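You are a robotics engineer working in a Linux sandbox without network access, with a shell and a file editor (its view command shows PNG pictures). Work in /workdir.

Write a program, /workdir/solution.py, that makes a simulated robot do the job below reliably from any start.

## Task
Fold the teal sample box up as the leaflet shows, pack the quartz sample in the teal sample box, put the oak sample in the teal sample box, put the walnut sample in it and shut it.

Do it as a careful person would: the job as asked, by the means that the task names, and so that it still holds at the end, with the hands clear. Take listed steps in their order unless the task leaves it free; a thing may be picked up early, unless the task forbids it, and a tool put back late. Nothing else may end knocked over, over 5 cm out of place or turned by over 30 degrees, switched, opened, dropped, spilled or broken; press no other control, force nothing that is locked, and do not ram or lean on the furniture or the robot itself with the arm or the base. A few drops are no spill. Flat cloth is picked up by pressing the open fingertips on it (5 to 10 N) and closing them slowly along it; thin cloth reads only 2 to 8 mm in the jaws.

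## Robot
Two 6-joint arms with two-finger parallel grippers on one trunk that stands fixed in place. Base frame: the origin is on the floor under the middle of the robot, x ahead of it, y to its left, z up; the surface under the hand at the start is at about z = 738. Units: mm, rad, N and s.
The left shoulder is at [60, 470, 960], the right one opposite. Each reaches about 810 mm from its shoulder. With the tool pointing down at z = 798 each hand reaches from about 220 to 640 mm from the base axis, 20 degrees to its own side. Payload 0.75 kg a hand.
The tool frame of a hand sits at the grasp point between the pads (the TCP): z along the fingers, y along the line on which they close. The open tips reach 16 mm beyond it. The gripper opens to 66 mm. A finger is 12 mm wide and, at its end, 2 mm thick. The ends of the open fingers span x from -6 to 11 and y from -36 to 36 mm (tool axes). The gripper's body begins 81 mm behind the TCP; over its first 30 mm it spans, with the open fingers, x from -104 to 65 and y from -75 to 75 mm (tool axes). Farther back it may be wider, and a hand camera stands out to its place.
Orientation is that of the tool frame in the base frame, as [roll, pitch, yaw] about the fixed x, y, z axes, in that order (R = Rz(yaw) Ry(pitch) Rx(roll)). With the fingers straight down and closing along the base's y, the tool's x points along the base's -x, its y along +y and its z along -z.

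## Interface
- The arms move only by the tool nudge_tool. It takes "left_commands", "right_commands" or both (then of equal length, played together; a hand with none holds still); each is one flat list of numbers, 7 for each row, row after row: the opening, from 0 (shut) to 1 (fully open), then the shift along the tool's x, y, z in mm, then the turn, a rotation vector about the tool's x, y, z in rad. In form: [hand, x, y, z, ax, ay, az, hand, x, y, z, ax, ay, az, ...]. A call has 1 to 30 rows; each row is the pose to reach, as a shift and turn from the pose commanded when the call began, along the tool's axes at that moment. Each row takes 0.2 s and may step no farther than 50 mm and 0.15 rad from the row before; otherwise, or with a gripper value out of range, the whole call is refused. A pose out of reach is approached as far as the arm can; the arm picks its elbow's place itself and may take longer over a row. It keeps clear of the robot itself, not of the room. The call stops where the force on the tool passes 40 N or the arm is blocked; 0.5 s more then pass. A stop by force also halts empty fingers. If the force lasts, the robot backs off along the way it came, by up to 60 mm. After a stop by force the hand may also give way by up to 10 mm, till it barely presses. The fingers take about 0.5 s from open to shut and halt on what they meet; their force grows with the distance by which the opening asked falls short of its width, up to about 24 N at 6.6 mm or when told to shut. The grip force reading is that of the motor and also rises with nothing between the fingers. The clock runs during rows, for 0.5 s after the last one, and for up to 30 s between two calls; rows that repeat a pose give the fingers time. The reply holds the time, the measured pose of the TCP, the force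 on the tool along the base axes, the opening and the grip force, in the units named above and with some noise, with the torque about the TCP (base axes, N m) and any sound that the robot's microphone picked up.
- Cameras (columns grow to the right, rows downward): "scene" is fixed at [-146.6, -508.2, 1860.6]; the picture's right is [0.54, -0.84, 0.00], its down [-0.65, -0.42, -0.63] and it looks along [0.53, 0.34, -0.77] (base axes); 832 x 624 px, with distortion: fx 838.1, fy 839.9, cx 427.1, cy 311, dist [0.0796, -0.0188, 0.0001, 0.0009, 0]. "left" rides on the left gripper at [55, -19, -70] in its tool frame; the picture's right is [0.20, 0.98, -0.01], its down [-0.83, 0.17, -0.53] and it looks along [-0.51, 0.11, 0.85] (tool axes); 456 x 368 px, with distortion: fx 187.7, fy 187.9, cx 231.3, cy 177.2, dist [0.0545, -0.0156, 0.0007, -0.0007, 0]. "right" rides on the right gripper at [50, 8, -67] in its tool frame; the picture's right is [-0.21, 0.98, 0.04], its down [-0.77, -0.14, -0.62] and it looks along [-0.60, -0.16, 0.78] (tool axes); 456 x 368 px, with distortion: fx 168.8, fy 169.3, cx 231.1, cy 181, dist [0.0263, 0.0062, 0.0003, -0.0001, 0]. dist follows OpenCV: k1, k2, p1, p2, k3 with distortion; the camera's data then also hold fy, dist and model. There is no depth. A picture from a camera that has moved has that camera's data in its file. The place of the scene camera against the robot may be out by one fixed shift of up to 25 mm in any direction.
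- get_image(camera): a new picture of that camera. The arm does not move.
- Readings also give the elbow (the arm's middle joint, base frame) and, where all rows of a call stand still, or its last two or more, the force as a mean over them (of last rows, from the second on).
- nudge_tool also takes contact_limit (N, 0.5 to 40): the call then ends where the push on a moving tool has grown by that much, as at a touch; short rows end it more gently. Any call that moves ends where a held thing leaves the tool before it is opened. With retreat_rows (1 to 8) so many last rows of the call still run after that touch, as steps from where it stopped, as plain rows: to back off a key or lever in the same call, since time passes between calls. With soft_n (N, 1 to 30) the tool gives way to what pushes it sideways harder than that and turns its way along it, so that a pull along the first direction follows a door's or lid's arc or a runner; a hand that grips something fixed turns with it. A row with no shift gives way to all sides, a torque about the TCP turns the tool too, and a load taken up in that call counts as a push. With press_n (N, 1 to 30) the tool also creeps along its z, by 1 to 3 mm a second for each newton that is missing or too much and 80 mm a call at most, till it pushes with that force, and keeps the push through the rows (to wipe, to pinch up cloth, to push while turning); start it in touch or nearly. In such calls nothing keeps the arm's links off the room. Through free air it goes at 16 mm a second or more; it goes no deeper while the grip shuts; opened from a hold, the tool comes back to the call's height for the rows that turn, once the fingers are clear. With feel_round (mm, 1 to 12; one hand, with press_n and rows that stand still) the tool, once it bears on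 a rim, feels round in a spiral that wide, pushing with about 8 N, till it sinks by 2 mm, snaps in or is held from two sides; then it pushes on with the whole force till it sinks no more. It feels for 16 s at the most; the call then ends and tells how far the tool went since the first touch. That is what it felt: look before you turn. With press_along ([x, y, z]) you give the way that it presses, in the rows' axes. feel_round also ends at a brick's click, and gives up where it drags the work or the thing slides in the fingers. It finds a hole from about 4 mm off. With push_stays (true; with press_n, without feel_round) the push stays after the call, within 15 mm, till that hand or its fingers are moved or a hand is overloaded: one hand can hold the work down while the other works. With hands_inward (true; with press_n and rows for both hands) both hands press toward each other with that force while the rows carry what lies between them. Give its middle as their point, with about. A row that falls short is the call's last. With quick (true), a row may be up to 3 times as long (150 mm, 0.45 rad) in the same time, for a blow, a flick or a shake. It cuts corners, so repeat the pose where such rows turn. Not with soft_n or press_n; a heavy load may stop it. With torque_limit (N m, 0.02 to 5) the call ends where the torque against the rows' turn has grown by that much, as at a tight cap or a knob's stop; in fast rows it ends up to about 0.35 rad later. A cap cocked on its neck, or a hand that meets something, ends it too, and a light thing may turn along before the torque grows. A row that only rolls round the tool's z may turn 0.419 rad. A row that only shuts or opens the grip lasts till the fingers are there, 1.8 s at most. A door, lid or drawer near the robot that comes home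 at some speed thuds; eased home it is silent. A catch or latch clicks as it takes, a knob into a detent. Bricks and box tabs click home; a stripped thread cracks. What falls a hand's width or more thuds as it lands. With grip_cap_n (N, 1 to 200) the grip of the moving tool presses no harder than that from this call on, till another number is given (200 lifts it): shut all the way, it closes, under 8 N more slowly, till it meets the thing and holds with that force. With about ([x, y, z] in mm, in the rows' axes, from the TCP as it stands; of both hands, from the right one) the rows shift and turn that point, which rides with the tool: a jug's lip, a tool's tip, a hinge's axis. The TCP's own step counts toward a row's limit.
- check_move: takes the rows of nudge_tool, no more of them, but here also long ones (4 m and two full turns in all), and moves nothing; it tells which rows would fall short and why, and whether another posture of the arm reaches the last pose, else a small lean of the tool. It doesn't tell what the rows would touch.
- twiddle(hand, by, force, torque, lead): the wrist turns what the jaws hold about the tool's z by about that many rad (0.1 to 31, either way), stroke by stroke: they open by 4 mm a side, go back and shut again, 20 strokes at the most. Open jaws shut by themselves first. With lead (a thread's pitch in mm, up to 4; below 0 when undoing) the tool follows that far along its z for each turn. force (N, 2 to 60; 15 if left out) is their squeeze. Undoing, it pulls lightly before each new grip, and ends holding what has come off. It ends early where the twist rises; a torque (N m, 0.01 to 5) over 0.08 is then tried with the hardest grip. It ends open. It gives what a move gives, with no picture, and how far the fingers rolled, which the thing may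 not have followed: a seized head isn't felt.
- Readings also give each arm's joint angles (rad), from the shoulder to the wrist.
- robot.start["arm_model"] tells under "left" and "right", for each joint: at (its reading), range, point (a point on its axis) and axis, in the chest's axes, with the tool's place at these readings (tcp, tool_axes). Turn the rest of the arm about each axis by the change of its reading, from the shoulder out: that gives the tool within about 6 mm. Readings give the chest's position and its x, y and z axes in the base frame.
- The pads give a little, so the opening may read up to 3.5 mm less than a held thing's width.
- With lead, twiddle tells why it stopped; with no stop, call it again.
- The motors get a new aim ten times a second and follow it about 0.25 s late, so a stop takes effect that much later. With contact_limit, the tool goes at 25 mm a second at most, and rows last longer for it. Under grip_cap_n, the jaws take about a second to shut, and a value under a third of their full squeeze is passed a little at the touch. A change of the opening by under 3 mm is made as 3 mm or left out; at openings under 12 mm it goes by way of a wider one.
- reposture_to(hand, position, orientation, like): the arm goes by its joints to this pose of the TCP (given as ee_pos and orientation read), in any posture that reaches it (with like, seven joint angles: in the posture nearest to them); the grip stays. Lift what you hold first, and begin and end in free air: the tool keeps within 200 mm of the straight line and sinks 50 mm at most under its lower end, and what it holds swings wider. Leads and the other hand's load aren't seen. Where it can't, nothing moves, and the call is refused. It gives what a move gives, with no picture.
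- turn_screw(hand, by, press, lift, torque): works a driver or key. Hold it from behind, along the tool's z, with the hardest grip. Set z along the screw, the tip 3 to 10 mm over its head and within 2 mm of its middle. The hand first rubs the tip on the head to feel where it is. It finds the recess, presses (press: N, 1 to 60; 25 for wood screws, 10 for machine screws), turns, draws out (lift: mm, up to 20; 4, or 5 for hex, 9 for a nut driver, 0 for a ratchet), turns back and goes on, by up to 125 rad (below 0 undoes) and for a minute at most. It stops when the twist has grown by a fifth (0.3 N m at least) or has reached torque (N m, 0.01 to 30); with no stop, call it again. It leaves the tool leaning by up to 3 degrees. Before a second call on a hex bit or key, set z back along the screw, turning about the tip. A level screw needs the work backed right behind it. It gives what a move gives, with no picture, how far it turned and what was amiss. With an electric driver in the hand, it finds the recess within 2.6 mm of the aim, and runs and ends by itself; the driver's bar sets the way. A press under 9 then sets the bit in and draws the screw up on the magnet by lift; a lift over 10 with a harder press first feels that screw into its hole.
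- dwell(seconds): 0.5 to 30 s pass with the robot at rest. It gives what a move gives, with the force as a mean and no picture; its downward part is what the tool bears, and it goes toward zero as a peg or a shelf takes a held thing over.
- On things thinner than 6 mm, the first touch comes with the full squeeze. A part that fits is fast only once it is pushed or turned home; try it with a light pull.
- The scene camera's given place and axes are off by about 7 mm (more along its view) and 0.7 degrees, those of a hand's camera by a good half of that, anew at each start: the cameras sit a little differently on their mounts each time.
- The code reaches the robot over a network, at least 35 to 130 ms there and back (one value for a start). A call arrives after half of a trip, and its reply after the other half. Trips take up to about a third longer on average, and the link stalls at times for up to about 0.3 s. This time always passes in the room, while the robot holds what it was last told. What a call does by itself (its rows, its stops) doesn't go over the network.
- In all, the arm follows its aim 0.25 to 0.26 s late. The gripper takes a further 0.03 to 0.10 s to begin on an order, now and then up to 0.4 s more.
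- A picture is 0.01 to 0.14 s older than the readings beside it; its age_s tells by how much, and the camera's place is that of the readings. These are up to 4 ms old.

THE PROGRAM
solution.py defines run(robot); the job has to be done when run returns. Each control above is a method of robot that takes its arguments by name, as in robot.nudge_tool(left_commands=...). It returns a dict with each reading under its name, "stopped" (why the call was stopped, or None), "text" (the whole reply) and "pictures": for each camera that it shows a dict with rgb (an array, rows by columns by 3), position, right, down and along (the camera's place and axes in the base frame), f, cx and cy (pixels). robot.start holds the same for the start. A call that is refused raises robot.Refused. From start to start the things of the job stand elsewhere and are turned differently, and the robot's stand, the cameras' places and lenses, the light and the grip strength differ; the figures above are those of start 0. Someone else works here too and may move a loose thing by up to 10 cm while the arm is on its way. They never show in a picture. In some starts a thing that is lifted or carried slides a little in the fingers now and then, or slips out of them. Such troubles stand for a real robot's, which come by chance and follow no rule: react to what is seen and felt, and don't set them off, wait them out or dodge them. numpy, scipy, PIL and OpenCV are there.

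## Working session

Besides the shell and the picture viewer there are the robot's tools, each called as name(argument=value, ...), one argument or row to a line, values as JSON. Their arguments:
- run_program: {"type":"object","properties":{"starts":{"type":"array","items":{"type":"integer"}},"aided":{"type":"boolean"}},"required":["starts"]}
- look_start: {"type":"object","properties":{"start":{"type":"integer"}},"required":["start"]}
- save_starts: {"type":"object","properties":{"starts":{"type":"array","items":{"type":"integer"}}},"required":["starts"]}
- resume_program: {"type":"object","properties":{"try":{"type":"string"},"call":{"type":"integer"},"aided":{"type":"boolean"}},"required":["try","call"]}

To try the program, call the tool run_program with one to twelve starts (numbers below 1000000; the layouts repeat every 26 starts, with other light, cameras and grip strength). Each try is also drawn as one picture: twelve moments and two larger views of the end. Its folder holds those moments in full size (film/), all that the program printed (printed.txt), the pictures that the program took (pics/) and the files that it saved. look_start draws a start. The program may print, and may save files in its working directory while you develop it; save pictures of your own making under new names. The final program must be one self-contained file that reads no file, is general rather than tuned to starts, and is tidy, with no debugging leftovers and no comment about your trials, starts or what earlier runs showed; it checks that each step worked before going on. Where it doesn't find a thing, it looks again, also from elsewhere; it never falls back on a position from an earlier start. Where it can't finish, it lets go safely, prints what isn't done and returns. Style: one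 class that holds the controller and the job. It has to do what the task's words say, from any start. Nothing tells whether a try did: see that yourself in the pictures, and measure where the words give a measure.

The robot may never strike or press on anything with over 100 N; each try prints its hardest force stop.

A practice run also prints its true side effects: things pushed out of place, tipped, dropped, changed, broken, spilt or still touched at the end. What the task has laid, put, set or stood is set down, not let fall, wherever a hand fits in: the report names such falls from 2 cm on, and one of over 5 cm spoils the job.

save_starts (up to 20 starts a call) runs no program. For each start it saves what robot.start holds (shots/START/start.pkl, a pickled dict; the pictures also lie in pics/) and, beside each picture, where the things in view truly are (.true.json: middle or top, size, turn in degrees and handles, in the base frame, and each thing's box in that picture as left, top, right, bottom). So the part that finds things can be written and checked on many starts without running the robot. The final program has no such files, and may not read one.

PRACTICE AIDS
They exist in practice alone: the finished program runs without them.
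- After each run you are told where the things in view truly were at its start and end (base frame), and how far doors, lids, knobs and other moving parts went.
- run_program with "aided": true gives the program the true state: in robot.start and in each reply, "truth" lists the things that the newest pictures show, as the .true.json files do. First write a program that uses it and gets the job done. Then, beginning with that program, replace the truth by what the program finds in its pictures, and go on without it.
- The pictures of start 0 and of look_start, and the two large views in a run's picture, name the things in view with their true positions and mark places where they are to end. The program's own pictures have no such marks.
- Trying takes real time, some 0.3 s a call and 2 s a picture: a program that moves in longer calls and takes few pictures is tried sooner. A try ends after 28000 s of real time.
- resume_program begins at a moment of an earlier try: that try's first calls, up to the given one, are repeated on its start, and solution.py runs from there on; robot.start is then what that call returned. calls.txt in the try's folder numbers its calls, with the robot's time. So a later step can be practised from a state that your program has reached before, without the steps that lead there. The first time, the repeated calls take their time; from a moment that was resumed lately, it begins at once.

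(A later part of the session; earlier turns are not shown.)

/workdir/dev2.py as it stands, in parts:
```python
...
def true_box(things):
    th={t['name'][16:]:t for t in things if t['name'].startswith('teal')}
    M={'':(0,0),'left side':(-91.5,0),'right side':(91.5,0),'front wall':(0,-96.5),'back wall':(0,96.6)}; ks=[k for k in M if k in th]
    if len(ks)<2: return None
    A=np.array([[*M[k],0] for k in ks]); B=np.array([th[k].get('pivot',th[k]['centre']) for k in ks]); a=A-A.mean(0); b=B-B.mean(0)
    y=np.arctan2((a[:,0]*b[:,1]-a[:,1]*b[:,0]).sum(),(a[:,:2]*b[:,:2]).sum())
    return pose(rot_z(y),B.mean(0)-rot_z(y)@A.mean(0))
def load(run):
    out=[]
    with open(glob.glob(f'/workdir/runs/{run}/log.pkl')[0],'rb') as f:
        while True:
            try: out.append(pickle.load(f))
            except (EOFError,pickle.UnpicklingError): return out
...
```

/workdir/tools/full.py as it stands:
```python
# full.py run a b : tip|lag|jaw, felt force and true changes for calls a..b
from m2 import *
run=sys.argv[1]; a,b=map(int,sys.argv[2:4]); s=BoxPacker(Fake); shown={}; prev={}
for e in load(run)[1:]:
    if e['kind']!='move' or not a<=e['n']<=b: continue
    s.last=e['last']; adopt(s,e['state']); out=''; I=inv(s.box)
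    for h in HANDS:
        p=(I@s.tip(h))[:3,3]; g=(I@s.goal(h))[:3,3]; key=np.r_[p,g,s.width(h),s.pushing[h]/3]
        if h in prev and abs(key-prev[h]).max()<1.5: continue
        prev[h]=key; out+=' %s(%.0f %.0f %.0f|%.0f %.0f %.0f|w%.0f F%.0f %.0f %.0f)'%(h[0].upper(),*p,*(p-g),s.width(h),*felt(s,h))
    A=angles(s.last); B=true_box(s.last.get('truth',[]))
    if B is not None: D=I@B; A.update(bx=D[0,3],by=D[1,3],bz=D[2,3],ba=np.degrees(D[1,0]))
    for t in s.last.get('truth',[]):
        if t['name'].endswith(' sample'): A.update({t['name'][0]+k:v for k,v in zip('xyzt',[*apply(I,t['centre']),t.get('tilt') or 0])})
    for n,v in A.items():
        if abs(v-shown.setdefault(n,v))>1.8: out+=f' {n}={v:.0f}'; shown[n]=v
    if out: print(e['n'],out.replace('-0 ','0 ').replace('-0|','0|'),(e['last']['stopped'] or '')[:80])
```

```bash
cd /workdir/tools; cat > dr.py <<'EOF'
# dr.py run: true blank pose at each picture where it changed
from m2 import *
for run in sys.argv[1:]:
    old=None; o=run+': '
    for e in load(run)[1:]:
        if e['kind']=='pic':
            B=true_box(e['r'].get('truth',[]))
            if B is not None:
                v=np.r_[B[:2,3],np.degrees(np.arctan2(B[1,0],B[0,0]))]; m=e['state']['box']
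                if old is None or abs(v-old).max()>2: o+='%d(%.0f,%.0f,%.0f) '%(e['n'],*v); old=v
            if e['state']['fold']['near side']>5: break
    print(o)
EOF
python3 dr.py 095_start246 095_start225 095_start100; python3 full.py 095_start246 90 150 | cut -c1-170
```

```text
095_start246: 4(396,136,66) 57(467,38,64) 105(464,36,62) 119(456,-4,20) 137(439,1,12) 153(432,2,9) 170(427,2,8) 187(424,0,7) 235(428,2,7) 250(418,-2,6) 
095_start225: 4(284,141,55) 90(411,-4,22) 105(417,-15,11) 153(421,-14,11) 
095_start100: 4(444,312,-4) 91(446,26,-6) 109(450,-1,-0) 161(422,1,0) 
90  L(56 254 349|0 0 0|w66 F1 -1 2) R(-364 -372 90|0 -1 -1|w66 F-14 0 11) 
92  L(59 231 128|-11 -19 57|w0 F1 -1 -11) R(-84 -203 74|-59 -78 3|w0 F2 2 -3) 
93  L(71 250 71|1 0 0|w0 F3 -3 -16) R(-25 -125 71|0 0 -1|w0 F5 5 -7) 
94  L(72 251 2|2 1 1|w0 F2 -3 -17) R(-23 -126 7|2 -1 5|w0 F11 10 -14) 
95  L(72 251 2|2 1 0|w0 F1 -2 -24) R(-22 -126 6|3 -1 5|w0 F4 3 -22) 
96  L(74 249 2|0 0 0|w0 F0 0 -3) R(-33 -122 12|0 0 0|w0 F1 1 -3) bx=-6 stopped in row 3 (left hand): the force on the tool passed its limit at 40 N (th
97  L(73 250 2|0 0 0|w25 F1 0 -2) R(-30 -122 14|2 1 1|w25 F-7 -6 7) 
98  L(73 250 139|-1 1 -1|w25 F0 1 10) 
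99  R(-59 -109 136|1 1 -4|w25 F-15 -12 17) 
101  R(-60 -109 140|1 1 0|w25 F-7 -6 10) 
102  L(56 254 338|0 0 -1|w66 F-2 1 11) R(-303 77 338|0 -1 -1|w66 F-4 -4 2) 
108  L(70 250 71|0 0 -1|w0 F0 1 -8) R(-26 -125 71|-1 0 0|w0 F7 6 -5) bx=-3 by=5 qx=-277 qy=-334 ox=-198 oy=-233 wx=-329 wy=-425 
109  L(72 252 2|2 2 1|w0 F4 -5 -21) R(-24 -126 6|1 -1 5|w0 F13 11 -16) 
110  L(72 251 2|2 1 1|w0 F2 -3 -27) R(-23 -127 6|2 -2 5|w0 F4 4 -23) 
111  L(192 109 2|-1 5 1|w0 F10 -2 -19) R(-172 -32 4|0 -7 3|w0 F-5 -1 -13) bx=-42 by=-6 ba=-38 
112  L(193 107 2|0 3 1|w0 F9 -1 -18) 
113  R(-172 -30 4|-1 -5 3|w0 F-4 3 -14) 
114  L(193 106 3|0 1 1|w0 F7 -3 -11) R(-172 -29 4|0 -4 3|w0 F-1 1 1) 
115  L(193 105 132|0 1 0|w0 F-2 1 11) R(-171 -25 132|1 0 0|w0 F-1 -1 8) 
116  L(52 252 340|0 0 1|w66 F-1 0 5) R(-302 67 338|0 -1 -1|w66 F-4 -4 2) 
122  L(-26 250 71|-1 0 -1|w0 F1 1 -7) R(-25 -126 71|0 -1 -1|w0 F4 3 -4) bx=-6 by=1 ba=0 qx=40 qy=-400 ox=31 oy=-272 wx=62 wy=-502 
123  L(-25 252 2|0 2 1|w0 F5 -4 -21) R(-24 -126 4|1 -1 2|w0 F5 4 -18) 
124  L(-25 252 2|0 2 0|w0 F3 -3 -26) R(-24 -126 4|1 -1 3|w0 F1 0 -20) 
125  L(-8 261 2|-10 -3 1|w0 F10 2 -23) R(-84 -108 4|5 -9 3|w0 F-4 3 -15) bx=-20 by=7 ba=-6 
126  L(-6 262 2|-8 -3 1|w0 F11 2 -23) R(-86 -106 4|3 -7 3|w0 F-6 3 -11) 
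127  L(-1 263 2|-4 -2 1|w0 F10 3 -25) R(-90 -101 4|0 -2 3|w0 F-7 1 -5) 
129  L(3 265 2|0 1 1|w0 F10 4 -24) R(-93 -95 4|-4 4 3|w0 F-4 2 -7) by=11 ba=-8 
132  L(3 265 2|1 0 1|w0 F3 -2 -9) R(-91 -98 5|-1 2 4|w0 F1 1 1) 
133  L(2 265 130|-1 0 -1|w0 F-2 2 13) R(-90 -98 131|-1 1 0|w0 F-3 -3 13) 
134  L(-110 258 339|0 1 0|w66 F0 -1 7) R(-248 -119 338|1 -1 -1|w66 F-5 -5 4) 
140  L(-26 250 71|-1 0 -1|w0 F3 -1 -12) R(-24 -127 71|1 -2 0|w0 F2 2 -2) bx=-6 by=1 ba=-1 qx=111 qy=-398 ox=84 wx=147 wy=-496 
141  L(-25 251 2|0 1 1|w0 F4 -3 -19) R(-25 -127 4|0 -2 3|w0 F6 6 -19) 
142  L(-24 251 2|1 1 1|w0 F1 -1 -23) R(-24 -127 4|1 -2 2|w0 F3 3 -23) 
143  L(-24 252 2|-5 -3 1|w0 F6 1 -22) R(-53 -125 4|6 -7 2|w0 F-7 0 -8) bx=-10 
145  R(-56 -124 4|3 -5 3|w0 F-7 3 -10) 
146  L(-22 253 2|-3 -1 1|w0 F10 3 -24) R(-57 -122 4|2 -4 3|w0 F-7 4 -11) 
147  L(-21 255 2|-2 0 1|w0 F10 3 -23) bx=-13 by=3 ba=-3 
148  L(-21 255 2|-1 0 1|w0 F6 -3 -13) R(-59 -120 4|0 -2 3|w0 F1 2 1) 
149  L(-19 255 130|0 0 -2|w0 F-2 2 12) R(-61 -118 132|-1 0 1|w0 F-2 -3 14) 
150  L(-129 232 338|0 0 -1|w66 F-1 1 10) R(-213 -160 339|1 0 0|w66 F-4 -4 0) 
```

```bash
cd /workdir && ls && wc -l box.py
```

```text
__pycache__
box.py
box_084.py
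box_086.py
box_088.py
cam.py
chain.py
dev.py
dev0.py
dev2.py
job.py
job_064.py
job_077.py
job_old.py
kin.py
motion.py
pics
runs
shape.py
shots
sight.py
solution.py
spot.py
start0
tools
v.sh
va.sh
vf.sh
1720 box.py
```

```bash
cd /workdir && sed -n 1,420p box.py
```

```text
"""Fold a mailer box from its flat blank, pack three samples in it and shut it.

Lengths are in mm and forces in N. Joint angles are in rad, fold and hand angles in degrees.
The box frame lies in the middle of the box's base: x away from the robot, y toward the lid, z up.

The flat blank serves as the pattern on which the cameras and the arms' joint offsets are calibrated.
Folded card springs back by about half, so each panel is folded well over, measured in the pictures
and folded again until it stays where it belongs.
"""
import contextlib
import functools
import itertools
import re

import cv2
import numpy as np
from numpy.linalg import norm
from scipy.ndimage import map_coordinates
from scipy.spatial.transform import Rotation

AHEAD, LEFT, UP = np.eye(3)
LEVEL = AHEAD + LEFT

# The arms.
HANDS = ('left', 'right')
CAMERAS = (*HANDS, 'scene')
OTHER = {'left': 'right', 'right': 'left'}
SIDE = {'left': -1.0, 'right': 1.0}
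SHOULDER = {'left': np.array([60., 470., 960.]), 'right': np.array([60., -470., 960.])}
UPPER_ARM, FOREARM, WRIST_TO_TCP = np.array([59.55, 0., 300.]), 300., 199.7
JOINT_MIN = np.array([-3.054, -1.815, .035, -3.054, -1.832, -3.054])
JOINT_MAX = np.array([3.054, 1.2217, 3.106, 3.054, 2.199, 3.054])
PLAN_MIN = JOINT_MIN + [.05, .05, .5, .1, .05, .06]
PLAN_MAX = JOINT_MAX - [.05, .06, .05, .1, .05, .06]
STIFFNESS = np.array([70., 300., 310., 88., 150., 10.])  # N m per rad
FRICTION = np.array([2.4, 2.3, 7., 2., 3.2, 2.5]) * 1e-3  # rad by which a joint trails its command
LOAD_FRICTION = np.array([0, 1.64, 0, 0, 1, 0]) * 1e-3  # the same, per N m of weight
SAG = np.array([0, 2.4, 2.2, 8.5, 4.3, 0]) * 1e-3  # rad per N m of weight
FINGERTIP = np.array([4., 0., 16.])
FINGER_CORNERS = np.array([[8.7, 32.6, 16.], [8.7, -32.6, 16.]])
BODY_BALLS = [[0, y, -102, 29] for y in (-54, -20, 20, 54)] + [[-77, 0, -115, 40], [0, 0, -150, 38], [0, 0, -200, 40]]
FINGER_BALLS = [[12, 13, -60, 16], [-12, 13, -60, 16], [0, 10, -35, 16], [1, 7, -15, 11], [2, 3, 3, 6]]
PLATFORM_FRONT, PLATFORM_TOP = 185., 833.
OPEN = 66.


def mirrored(half):
    return half + [(-x, y) for x, y in half[::-1]]


def blank_panels():
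    """Each panel's parent, a point on its crease, its direction from the crease and its outline."""
    panels = {
        'base': (None, 0 * LEFT, 0 * LEFT, mirrored([(91.5, -96.5), (91.5, 96.6)])),
        'front wall': ('base', -96.5 * LEFT, -LEFT, mirrored([(92.5, -147.5), (92.5, -96.5)])),
        'wall top': ('front wall', -147.5 * LEFT, -LEFT, mirrored([(89, -154.5), (89, -147.5)])),
        'inner wall': ('wall top', -154.5 * LEFT, -LEFT, mirrored(
            [(33, -204.5), (34, -207.4), (66, -207.4), (67, -204.5), (85.6, -204.5), (88.5, -154.5)])),
        'back wall': ('base', 96.6 * LEFT, LEFT, mirrored([(90.5, 96.6), (90.5, 147.7)])),
        'lid': ('back wall', 147.7 * LEFT, LEFT, mirrored([(87, 147.7), (87, 330.7)])),
        'flap': ('lid', 330.7 * LEFT, LEFT, mirrored([(80.9, 330.7), (69.1, 373)]))}
    for side, k in (('near ', -1), ('far ', 1)):
        for name, parent, crease, out, outline in (
                ('side', 'base', 91.5, k * AHEAD, [(91.5, -93), (142.5, -93), (142.5, 93), (91.5, 93)]),
                ('front ear', side + 'side', 93, -LEFT,
                 [(94.3, -153.2), (131, -153), (140.4, -133.7), (140.6, -93), (94.3, -93)]),
                ('back ear', side + 'side', 93, LEFT,
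                 [(94.3, 93), (140.6, 93), (140, 132.5), (130.5, 151.3), (94.3, 151.6)]),
                ('wing', 'lid', 87, k * AHEAD,
                 [(87, 154), (99.8, 158.2), (111.2, 169.8), (120.1, 184), (128, 200), (128, 306.8), (87, 323)])):
            panels[side + name] = parent, crease * out, out, [(k * x, y) for x, y in outline][::k]
    return panels


# The box.
PANELS = blank_panels()
EARS = [name for name in PANELS if name.endswith(' ear')]
FRONT, BACK = ('front wall', 'wall top'), ('back wall', 'lid')
CREASE_MOMENT = 230.  # N mm at which a long crease yields
TRAY_HOME, LID_HOME = (419., 0.), (415., -105.)  # where both hands best reach the tray, and the lid
# The spots of the box frame that the table has to bear: at all times, and for each panel's fold.
FOOTING = {'base': [(-50, -45), (0, -82)], 'near side': [(-160, 5)], 'near wing': [(-145, 212)],
           'near front ear': [(-91, 25), (-72, -92)], 'near back ear': [(-91, -25)],
           'front wall': [(0, -224), (-72, -92)], 'inner wall': [(-72, -92)]}
# The spots near which nothing may stand: the blank's far corners, and the left hand's place behind the lid.
ELBOW_ROOM = [(143, -153), (143, 0), (143, 152), (128, 307), (100, 400), (100, 500)]
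# To fold a panel that lies flat: the hand, its place along the crease, the fingers' direction at first and
# at last, the spot that the other hand pins, and the push against the panel's edge.
FLAT_FOLDS = {
    'near side': ('right', 5, (.22, .25, -.95), (0, .25, -1), (45, 18), 14),
    'far side': ('right', -60, (-.23, .62, -.75), (0, .6, -.8), (-55, -48), 14),
    'front wall': ('right', 0, (.15, .25, -.95), (0, .3, -.95), (0, 50), 9),
    'far wing': ('left', 212, (-.24, -.4, -.9), (0, -.35, -.95), (-45, 195), 15),
    'near wing': ('right', 212, (.22, .35, -.92), (0, .35, -.95), (40, 222), 12),
    'flap': ('left', 0, (.3, -.24, -.92), (.2, 0, -1), (0, 170), 14)}

# The samples, in their order, each with its place and turn in the box.
SLOTS = {'quartz': (0, 38, 0), 'oak': (35, -34, 90), 'walnut': (-35, -34, 90)}
# How each looks beside its white label: its brightness, its warmth, and how much of the label its name leaves blank.
LOOKS = {'quartz': (.46, -.01, 0), 'oak': (.62, .25, .3), 'walnut': (.34, .14, 0)}
SAMPLE_CORNERS = np.array([[x, y, 0] for x in (-40, 40) for y in (-24, 24)])
SAMPLE_TOP = 18.5
LABEL = np.array([12.3, -10.8, 0])

# The map of the table.
AREA, CELL = ((100, 850), (-850, 750)), 5.
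GRID = np.stack(np.meshgrid(*[np.arange(*span, CELL) for span in AREA], indexing='ij'), -1)
DISTANCE = {hand: norm(GRID - SHOULDER[hand][:2], axis=2) for hand in HANDS}


def unit(v):
    return np.asarray(v, float) / norm(v)


def rot_x(a):
    c, s = np.cos(a), np.sin(a)
    return np.array([[1, 0, 0], [0, c, -s], [0, s, c]])


def rot_y(a):
    c, s = np.cos(a), np.sin(a)
    return np.array([[c, 0, s], [0, 1, 0], [-s, 0, c]])


def rot_z(a):
    c, s = np.cos(a), np.sin(a)
    return np.array([[c, -s, 0], [s, c, 0], [0, 0, 1]])


def rotvec(R):
    return Rotation.from_matrix(R).as_rotvec()


def rotmat(v):
    return Rotation.from_rotvec(v).as_matrix()


def pose(R, p):
    T = np.eye(4)
    T[:3, :3], T[:3, 3] = R, p
    return T


def shifted(p):
    return pose(np.eye(3), p)


def lift(T, z):
    return shifted(z * UP) @ T


def inv(T):
    return pose(T[:3, :3].T, -T[:3, :3].T @ T[:3, 3])


def apply(T, points):
    return np.asarray(points, float) @ T[:3, :3].T + T[:3, 3]


def blend(A, B, u):
    return pose(A[:3, :3] @ rotmat(u * rotvec(A[:3, :3].T @ B[:3, :3])), A[:3, 3] + u * (B[:3, 3] - A[:3, 3]))


def strides(A, B, mm, rad):
    """How many steps of this size lie between two poses."""
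    return max(norm(B[:3, 3] - A[:3, 3]) / mm, norm(rotvec(A[:3, :3].T @ B[:3, :3])) / rad)


def turned(a, b, degrees):
    """The direction a, turned toward b."""
    return np.cos(np.radians(degrees)) * a + np.sin(np.radians(degrees)) * b


def tilted(azimuth, tilt, closing):
    """Fingers that close along the azimuth 'closing' and are then tilted from straight down toward 'azimuth'."""
    return rotmat(np.radians(tilt) * turned(-LEFT, AHEAD, azimuth)) @ rot_z(np.radians(closing - 90)) @ rot_y(np.pi)


def facing(along, edge):
    """Fingers that point one way, with their inner faces along the direction 'edge'."""
    z = unit(along)
    y = unit(np.cross(z, edge))
    return np.c_[np.cross(y, z), y, z]


def chain(hand, q):
    """The tool's pose, and a point on each joint's axis and these axes."""
    side, shoulder = SIDE[hand], SHOULDER[hand]
    R0 = rot_z(side * q[0])
    R1 = R0 @ rot_y(q[1])
    R2 = R1 @ rot_y(q[2])
    R3 = R2 @ rot_z(side * q[3])
    R4 = R3 @ rot_y(q[4])
    R5 = R4 @ rot_z(side * q[5])
    elbow = shoulder + R1 @ UPPER_ARM
    wrist = elbow + FOREARM * R2[:, 2]
    points = np.array([shoulder, shoulder, elbow, wrist, wrist, wrist])
    axes = np.array([side * UP, R0[:, 1], R0[:, 1], side * R2[:, 2], R3[:, 1], side * R4[:, 2]])
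    return pose(R5, wrist + WRIST_TO_TCP * R5[:, 2]), points, axes


def forward(hand, q):
    return chain(hand, q)[0]


def jacobian(hand, q, point=(0, 0, 0)):
    T, points, axes = chain(hand, q)
    return np.vstack([np.cross(axes, apply(T, point) - points).T, axes.T])


def postures(hand, T):
    """The joint angles for a tool pose, with the wrist bent either way."""
    side, upper, knee = SIDE[hand], norm(UPPER_ARM), np.arctan2(UPPER_ARM[0], UPPER_ARM[2])
    wrist = T[:3, 3] - WRIST_TO_TCP * T[:3, 2] - SHOULDER[hand]
    yaw = np.arctan2(wrist[1], wrist[0])
    bend = np.arccos(np.clip((wrist @ wrist - upper ** 2 - FOREARM ** 2) / (2 * upper * FOREARM), -1, 1))
    pitch = np.arctan2(norm(wrist[:2]), wrist[2]) - np.arctan2(FOREARM * np.sin(bend), upper + FOREARM * np.cos(bend))
    M = (rot_z(yaw) @ rot_y(pitch + bend)).T @ T[:3, :3]
    return [np.array([side * yaw, pitch - knee, bend + knee, side * np.arctan2(k * M[1, 2], k * M[0, 2]),
                      k * np.arccos(np.clip(M[2, 2], -1, 1)), side * np.arctan2(k * M[2, 1], -k * M[2, 0])])
            for k in (1, -1)]


def gravity(hand, q):
    """The torque of the arm's weight at each joint (N m)."""
    T, P, axes = chain(hand, q)
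    links = ((1, .79, P[1] + .7 * (P[2] - P[1])), (2, .74, P[2] + .62 * (P[3] - P[2])),
             (5, .85, apply(T, [-4, 0, -105])))
    return sum(mass * 9.81e-3 * (np.cross(centre - P, -UP) * axes).sum(1) * (np.arange(6) <= joint)
               for joint, mass, centre in links)


def within_reach(hand, T):
    """A pose in free air, drawn toward the shoulder as far as the arm's length asks."""
    wrist = T[:3, 3] - 215 * T[:3, 2] - SHOULDER[hand]
    return shifted(-wrist * max(0, 1 - 560 / norm(wrist))) @ T


def camera_pose(picture):
    u, _, v = np.linalg.svd(np.array([picture['right'], picture['down'], picture['along']], float).T)
    return pose(u @ v, picture['position'])


def lens(view):
    return np.array([[view['f'], 0, view['cx']], [0, view['fy'], view['cy']], [0, 0, 1]]), np.array(view['dist'], float)


def project(view, points):
    """The pixels of points given in the camera's axes."""
    x, y = (points[..., i] / np.maximum(points[..., 2], 1e-3) for i in (0, 1))
    k1, k2, p1, p2, k3 = view['dist']
    r2, a, b = np.minimum(x * x + y * y, 3.5), np.clip(x, -2, 2), np.clip(y, -2, 2)
    radial = 1 + r2 * (k1 + r2 * (k2 + r2 * k3))
    return np.stack([view['cx'] + view['f'] * (x * radial + 2 * p1 * a * b + p2 * (r2 + 2 * a * a)),
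                     view['cy'] + view['fy'] * (y * radial + 2 * p2 * a * b + p1 * (r2 + 2 * b * b))], -1)


def tealness(rgb):
    return (rgb[..., 1] + .4 * rgb[..., 2] - 1.4 * rgb[..., 0]) / (rgb.sum(-1) + 30)


def blur(image, sigma):
    return cv2.GaussianBlur(np.float32(image), (0, 0), sigma)


def grow(image, size):
    return cv2.dilate(np.float32(image), np.ones((size, size)))


def disc(size):
    return cv2.getStructuringElement(cv2.MORPH_ELLIPSE, (size, size))


def morph(image, kind, size):
    return cv2.morphologyEx(image, kind, np.ones((size, size)))


def descend(residuals, x, spread, scales):
    """Robust least squares with a prior on x; one step for each scale, beyond which a residual counts little."""
    for scale in scales:
        r = residuals(x)
        J = np.array([residuals(x + .2 * e) - residuals(x - .2 * e) for e in np.eye(len(x))]).T / .4
        weight = 1 / (1 + (r / scale) ** 2) ** 2 / (4 * scale ** 2)
        x = x - np.linalg.solve(J.T @ (J * weight[:, None]) + np.diag(1 / spread ** 2),
                                J.T @ (weight * r) + x / spread ** 2)
    return x


def panel_poses(fold):
    """Each panel's move from its place in the flat blank. The two creases of the wall top bend alike."""
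    poses = {'base': np.eye(4)}
    for name, (parent, crease, out, _) in list(PANELS.items())[1:]:
        a = np.radians(fold['wall top' if name == 'inner wall' else name])
        R = rot_y(-a * out[0]) if out[0] else rot_x(a * out[1])
        poses[name] = poses[parent] @ pose(R, crease - R @ crease)
    return np.array(list(poses.values()))


def on_lid(wall, lid, r, outside=2):
    """The point at r from the lid's crease, for these folds of the back wall and the lid."""
    return (PANELS['back wall'][1] + 51 * turned(LEFT, UP, wall) + r * turned(LEFT, UP, wall + lid)
            + outside * turned(LEFT, UP, wall + lid - 90))


def on_front(wall, roll, r, outside=0):
    """The point at r from the inner wall's crease, for these folds of the front wall and the wall top."""
    return PANELS['front wall'][1] + sum(length * turned(-LEFT, UP, wall + a) for length, a in (
        (51, 0), (7, roll), (r, 2 * roll), (outside, 2 * roll - 90)))


def border(a, b):
    """Points along the four sides of a rectangle with the half sizes a and b."""
    u = np.linspace(-.85, .85, 14)[:, None]
    return np.array([k * a * AHEAD + u * b * LEFT for k in (1, -1)] + [u * a * AHEAD + k * b * LEFT for k in (1, -1)])


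def cell(points):
    index = np.round((np.asarray(points)[..., :2] - GRID[0, 0]) / CELL)
    return np.int32(np.clip(index, 0, np.array(GRID.shape[:2]) - 1))


def hull_cells(points):
    cells = np.zeros(GRID.shape[:2], np.uint8)
    return cv2.fillConvexPoly(cells, cv2.convexHull(cell(points)[:, ::-1].copy()), 1) > 0


def depth(cells):
    """How far each cell lies inside an area; below zero outside it."""
    inside, outside = (cv2.distanceTransform(np.uint8(mask), cv2.DIST_L2, 0).clip(0, 200) for mask in (cells, ~cells))
    return CELL * (inside - outside)


def read(grid, points):
    index = cell(points)
    return grid[index[..., 0], index[..., 1]]


def best_cell(worth):
    return GRID[np.unravel_index(worth.argmax(), worth.shape)]


class BoxPacker:
    """The controller of both arms, and the job. A step that goes wrong raises RuntimeError."""

    def __init__(self, robot):
        self.robot, self.last = robot, robot.start
        self.mount = {}
        for hand in HANDS:
            R = Rotation.from_euler('xyz', self.last[hand + '_orientation']).as_matrix()
            self.mount[hand] = inv(pose(R, self.last[hand + '_ee_pos'])) @ camera_pose(self.last['pictures'][hand])
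        # Per camera: its shift, its turn (mrad) and the bias of its edges (px); for a hand also the offsets of
        # the joints (mrad) and the shift of the shoulder.
        self.cal = {'scene': np.zeros(7), 'left': np.zeros(16), 'right': np.zeros(16)}
        self.want = {hand: self.joints(hand) for hand in HANDS}  # where the joints are meant to be
        self.cmd = {hand: self.resting_command(hand) for hand in HANDS}  # the poses last commanded
        self.lean = {hand: np.zeros(6) for hand in HANDS}  # which way each joint's friction is loaded
        self.jaw = {hand: min(OPEN, self.width(hand)) for hand in HANDS}
        self.finger_y = dict.fromkeys(HANDS, 0.)  # where across the jaws the working fingertip is
        self.force = {hand: np.zeros(3) for hand in HANDS}  # what that fingertip is to exert
        self.pushing = dict(self.force)  # how far the commands have got toward that
        self.rows, self.carrying, self.clicks = [], False, 0
        self.box = shifted(740 * UP)
        self.fold = dict.fromkeys(PANELS, 0.)
        self.samples = {}
        # Cells that were seen as bare table, that the job's things have lain on, and where a finger felt no table.
        self.bare, self.covered, self.void = np.zeros((3, *GRID.shape[:2]), bool)
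        self.strange = np.zeros(GRID.shape[:2])  # how many more views show something else than show table
        self.outline = self.outline_distances()
        self.mesh = self.panel_mesh()

    # ------------------------------------------------------------------ the arms

    def joints(self, hand):
        """The measured joint angles, refined by the finer reading of the tool's position."""
        q = np.delete(self.last[hand + '_joint angles'], 2)
        J = jacobian(hand, q)[:3]
        miss = self.last[hand + '_ee_pos'] - forward(hand, q)[:3, 3]
        return q + J.T @ np.linalg.solve(J @ J.T + 1e4 * np.eye(3), miss)

    def width(self, hand):
        return self.last[hand + '_gripper_width']

    def resting_command(self, hand):
        q = self.joints(hand)
        return forward(hand, q - .76 * SAG * gravity(hand, q))

    def arm(self, hand, q):
        """The chain as it truly stands for these joint readings."""
        offsets, shift = self.cal[hand][7:13] * 1e-3, self.cal[hand][13:]
        T, points, axes = chain(hand, q + offsets)
        return shifted(shift) @ T, points + shift, axes

    def tip(self, hand):
        return self.arm(hand, self.joints(hand))[0] @ shifted(FINGERTIP)

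    def goal(self, hand):
        return self.arm(hand, self.want[hand])[0] @ shifted(FINGERTIP)

    def lag(self, hand):
        """How far the working fingertip is short of its goal, along the box's axes."""
        point = self.finger_y[hand] * LEFT
        return (apply(self.goal(hand), point) - apply(self.tip(hand), point)) @ self.box[:3, :3]

    def leverage(self, hand, q):
        return jacobian(hand, q + self.cal[hand][7:13] * 1e-3, FINGERTIP + self.finger_y[hand] * LEFT)[:3]

    def balls(self, hand, q):
        """Spheres that wrap the hand and forearm: their centres and radii, and the last joint that moves each."""
        T, P, _ = self.arm(hand, q)
        fingers = [[x, k * (self.jaw[hand] / 2 + y), z, r] for k in (1, -1) for x, y, z, r in FINGER_BALLS]
        balls = np.array([*BODY_BALLS, [*self.mount[hand][:3, 3] - 8 * UP, 17], *fingers])
        centres = np.vstack([apply(T, balls[:, :3]), [P[3] + u * (P[2] - P[3]) for u in (.15, .3, .5)]])
        return centres, np.r_[balls[:, 3], [34] * 3], np.r_[[5] * len(balls), [2] * 3]

    def gaps(self, centres, radii, other):
        """Clearances from the robot's platform, the table and the other arm, and the ways in which they grow."""
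        away = np.maximum(centres - [PLATFORM_FRONT, 0, PLATFORM_TOP], 1e-3) * (AHEAD + UP)
        yield norm(away, axis=1) - radii - 10, away / norm(away, axis=1, keepdims=True)
        yield np.where(radii > 16, centres[:, 2] - radii - self.box[2, 3] - 8, 99), np.tile(UP, (len(radii), 1))
        if other is not None:
```

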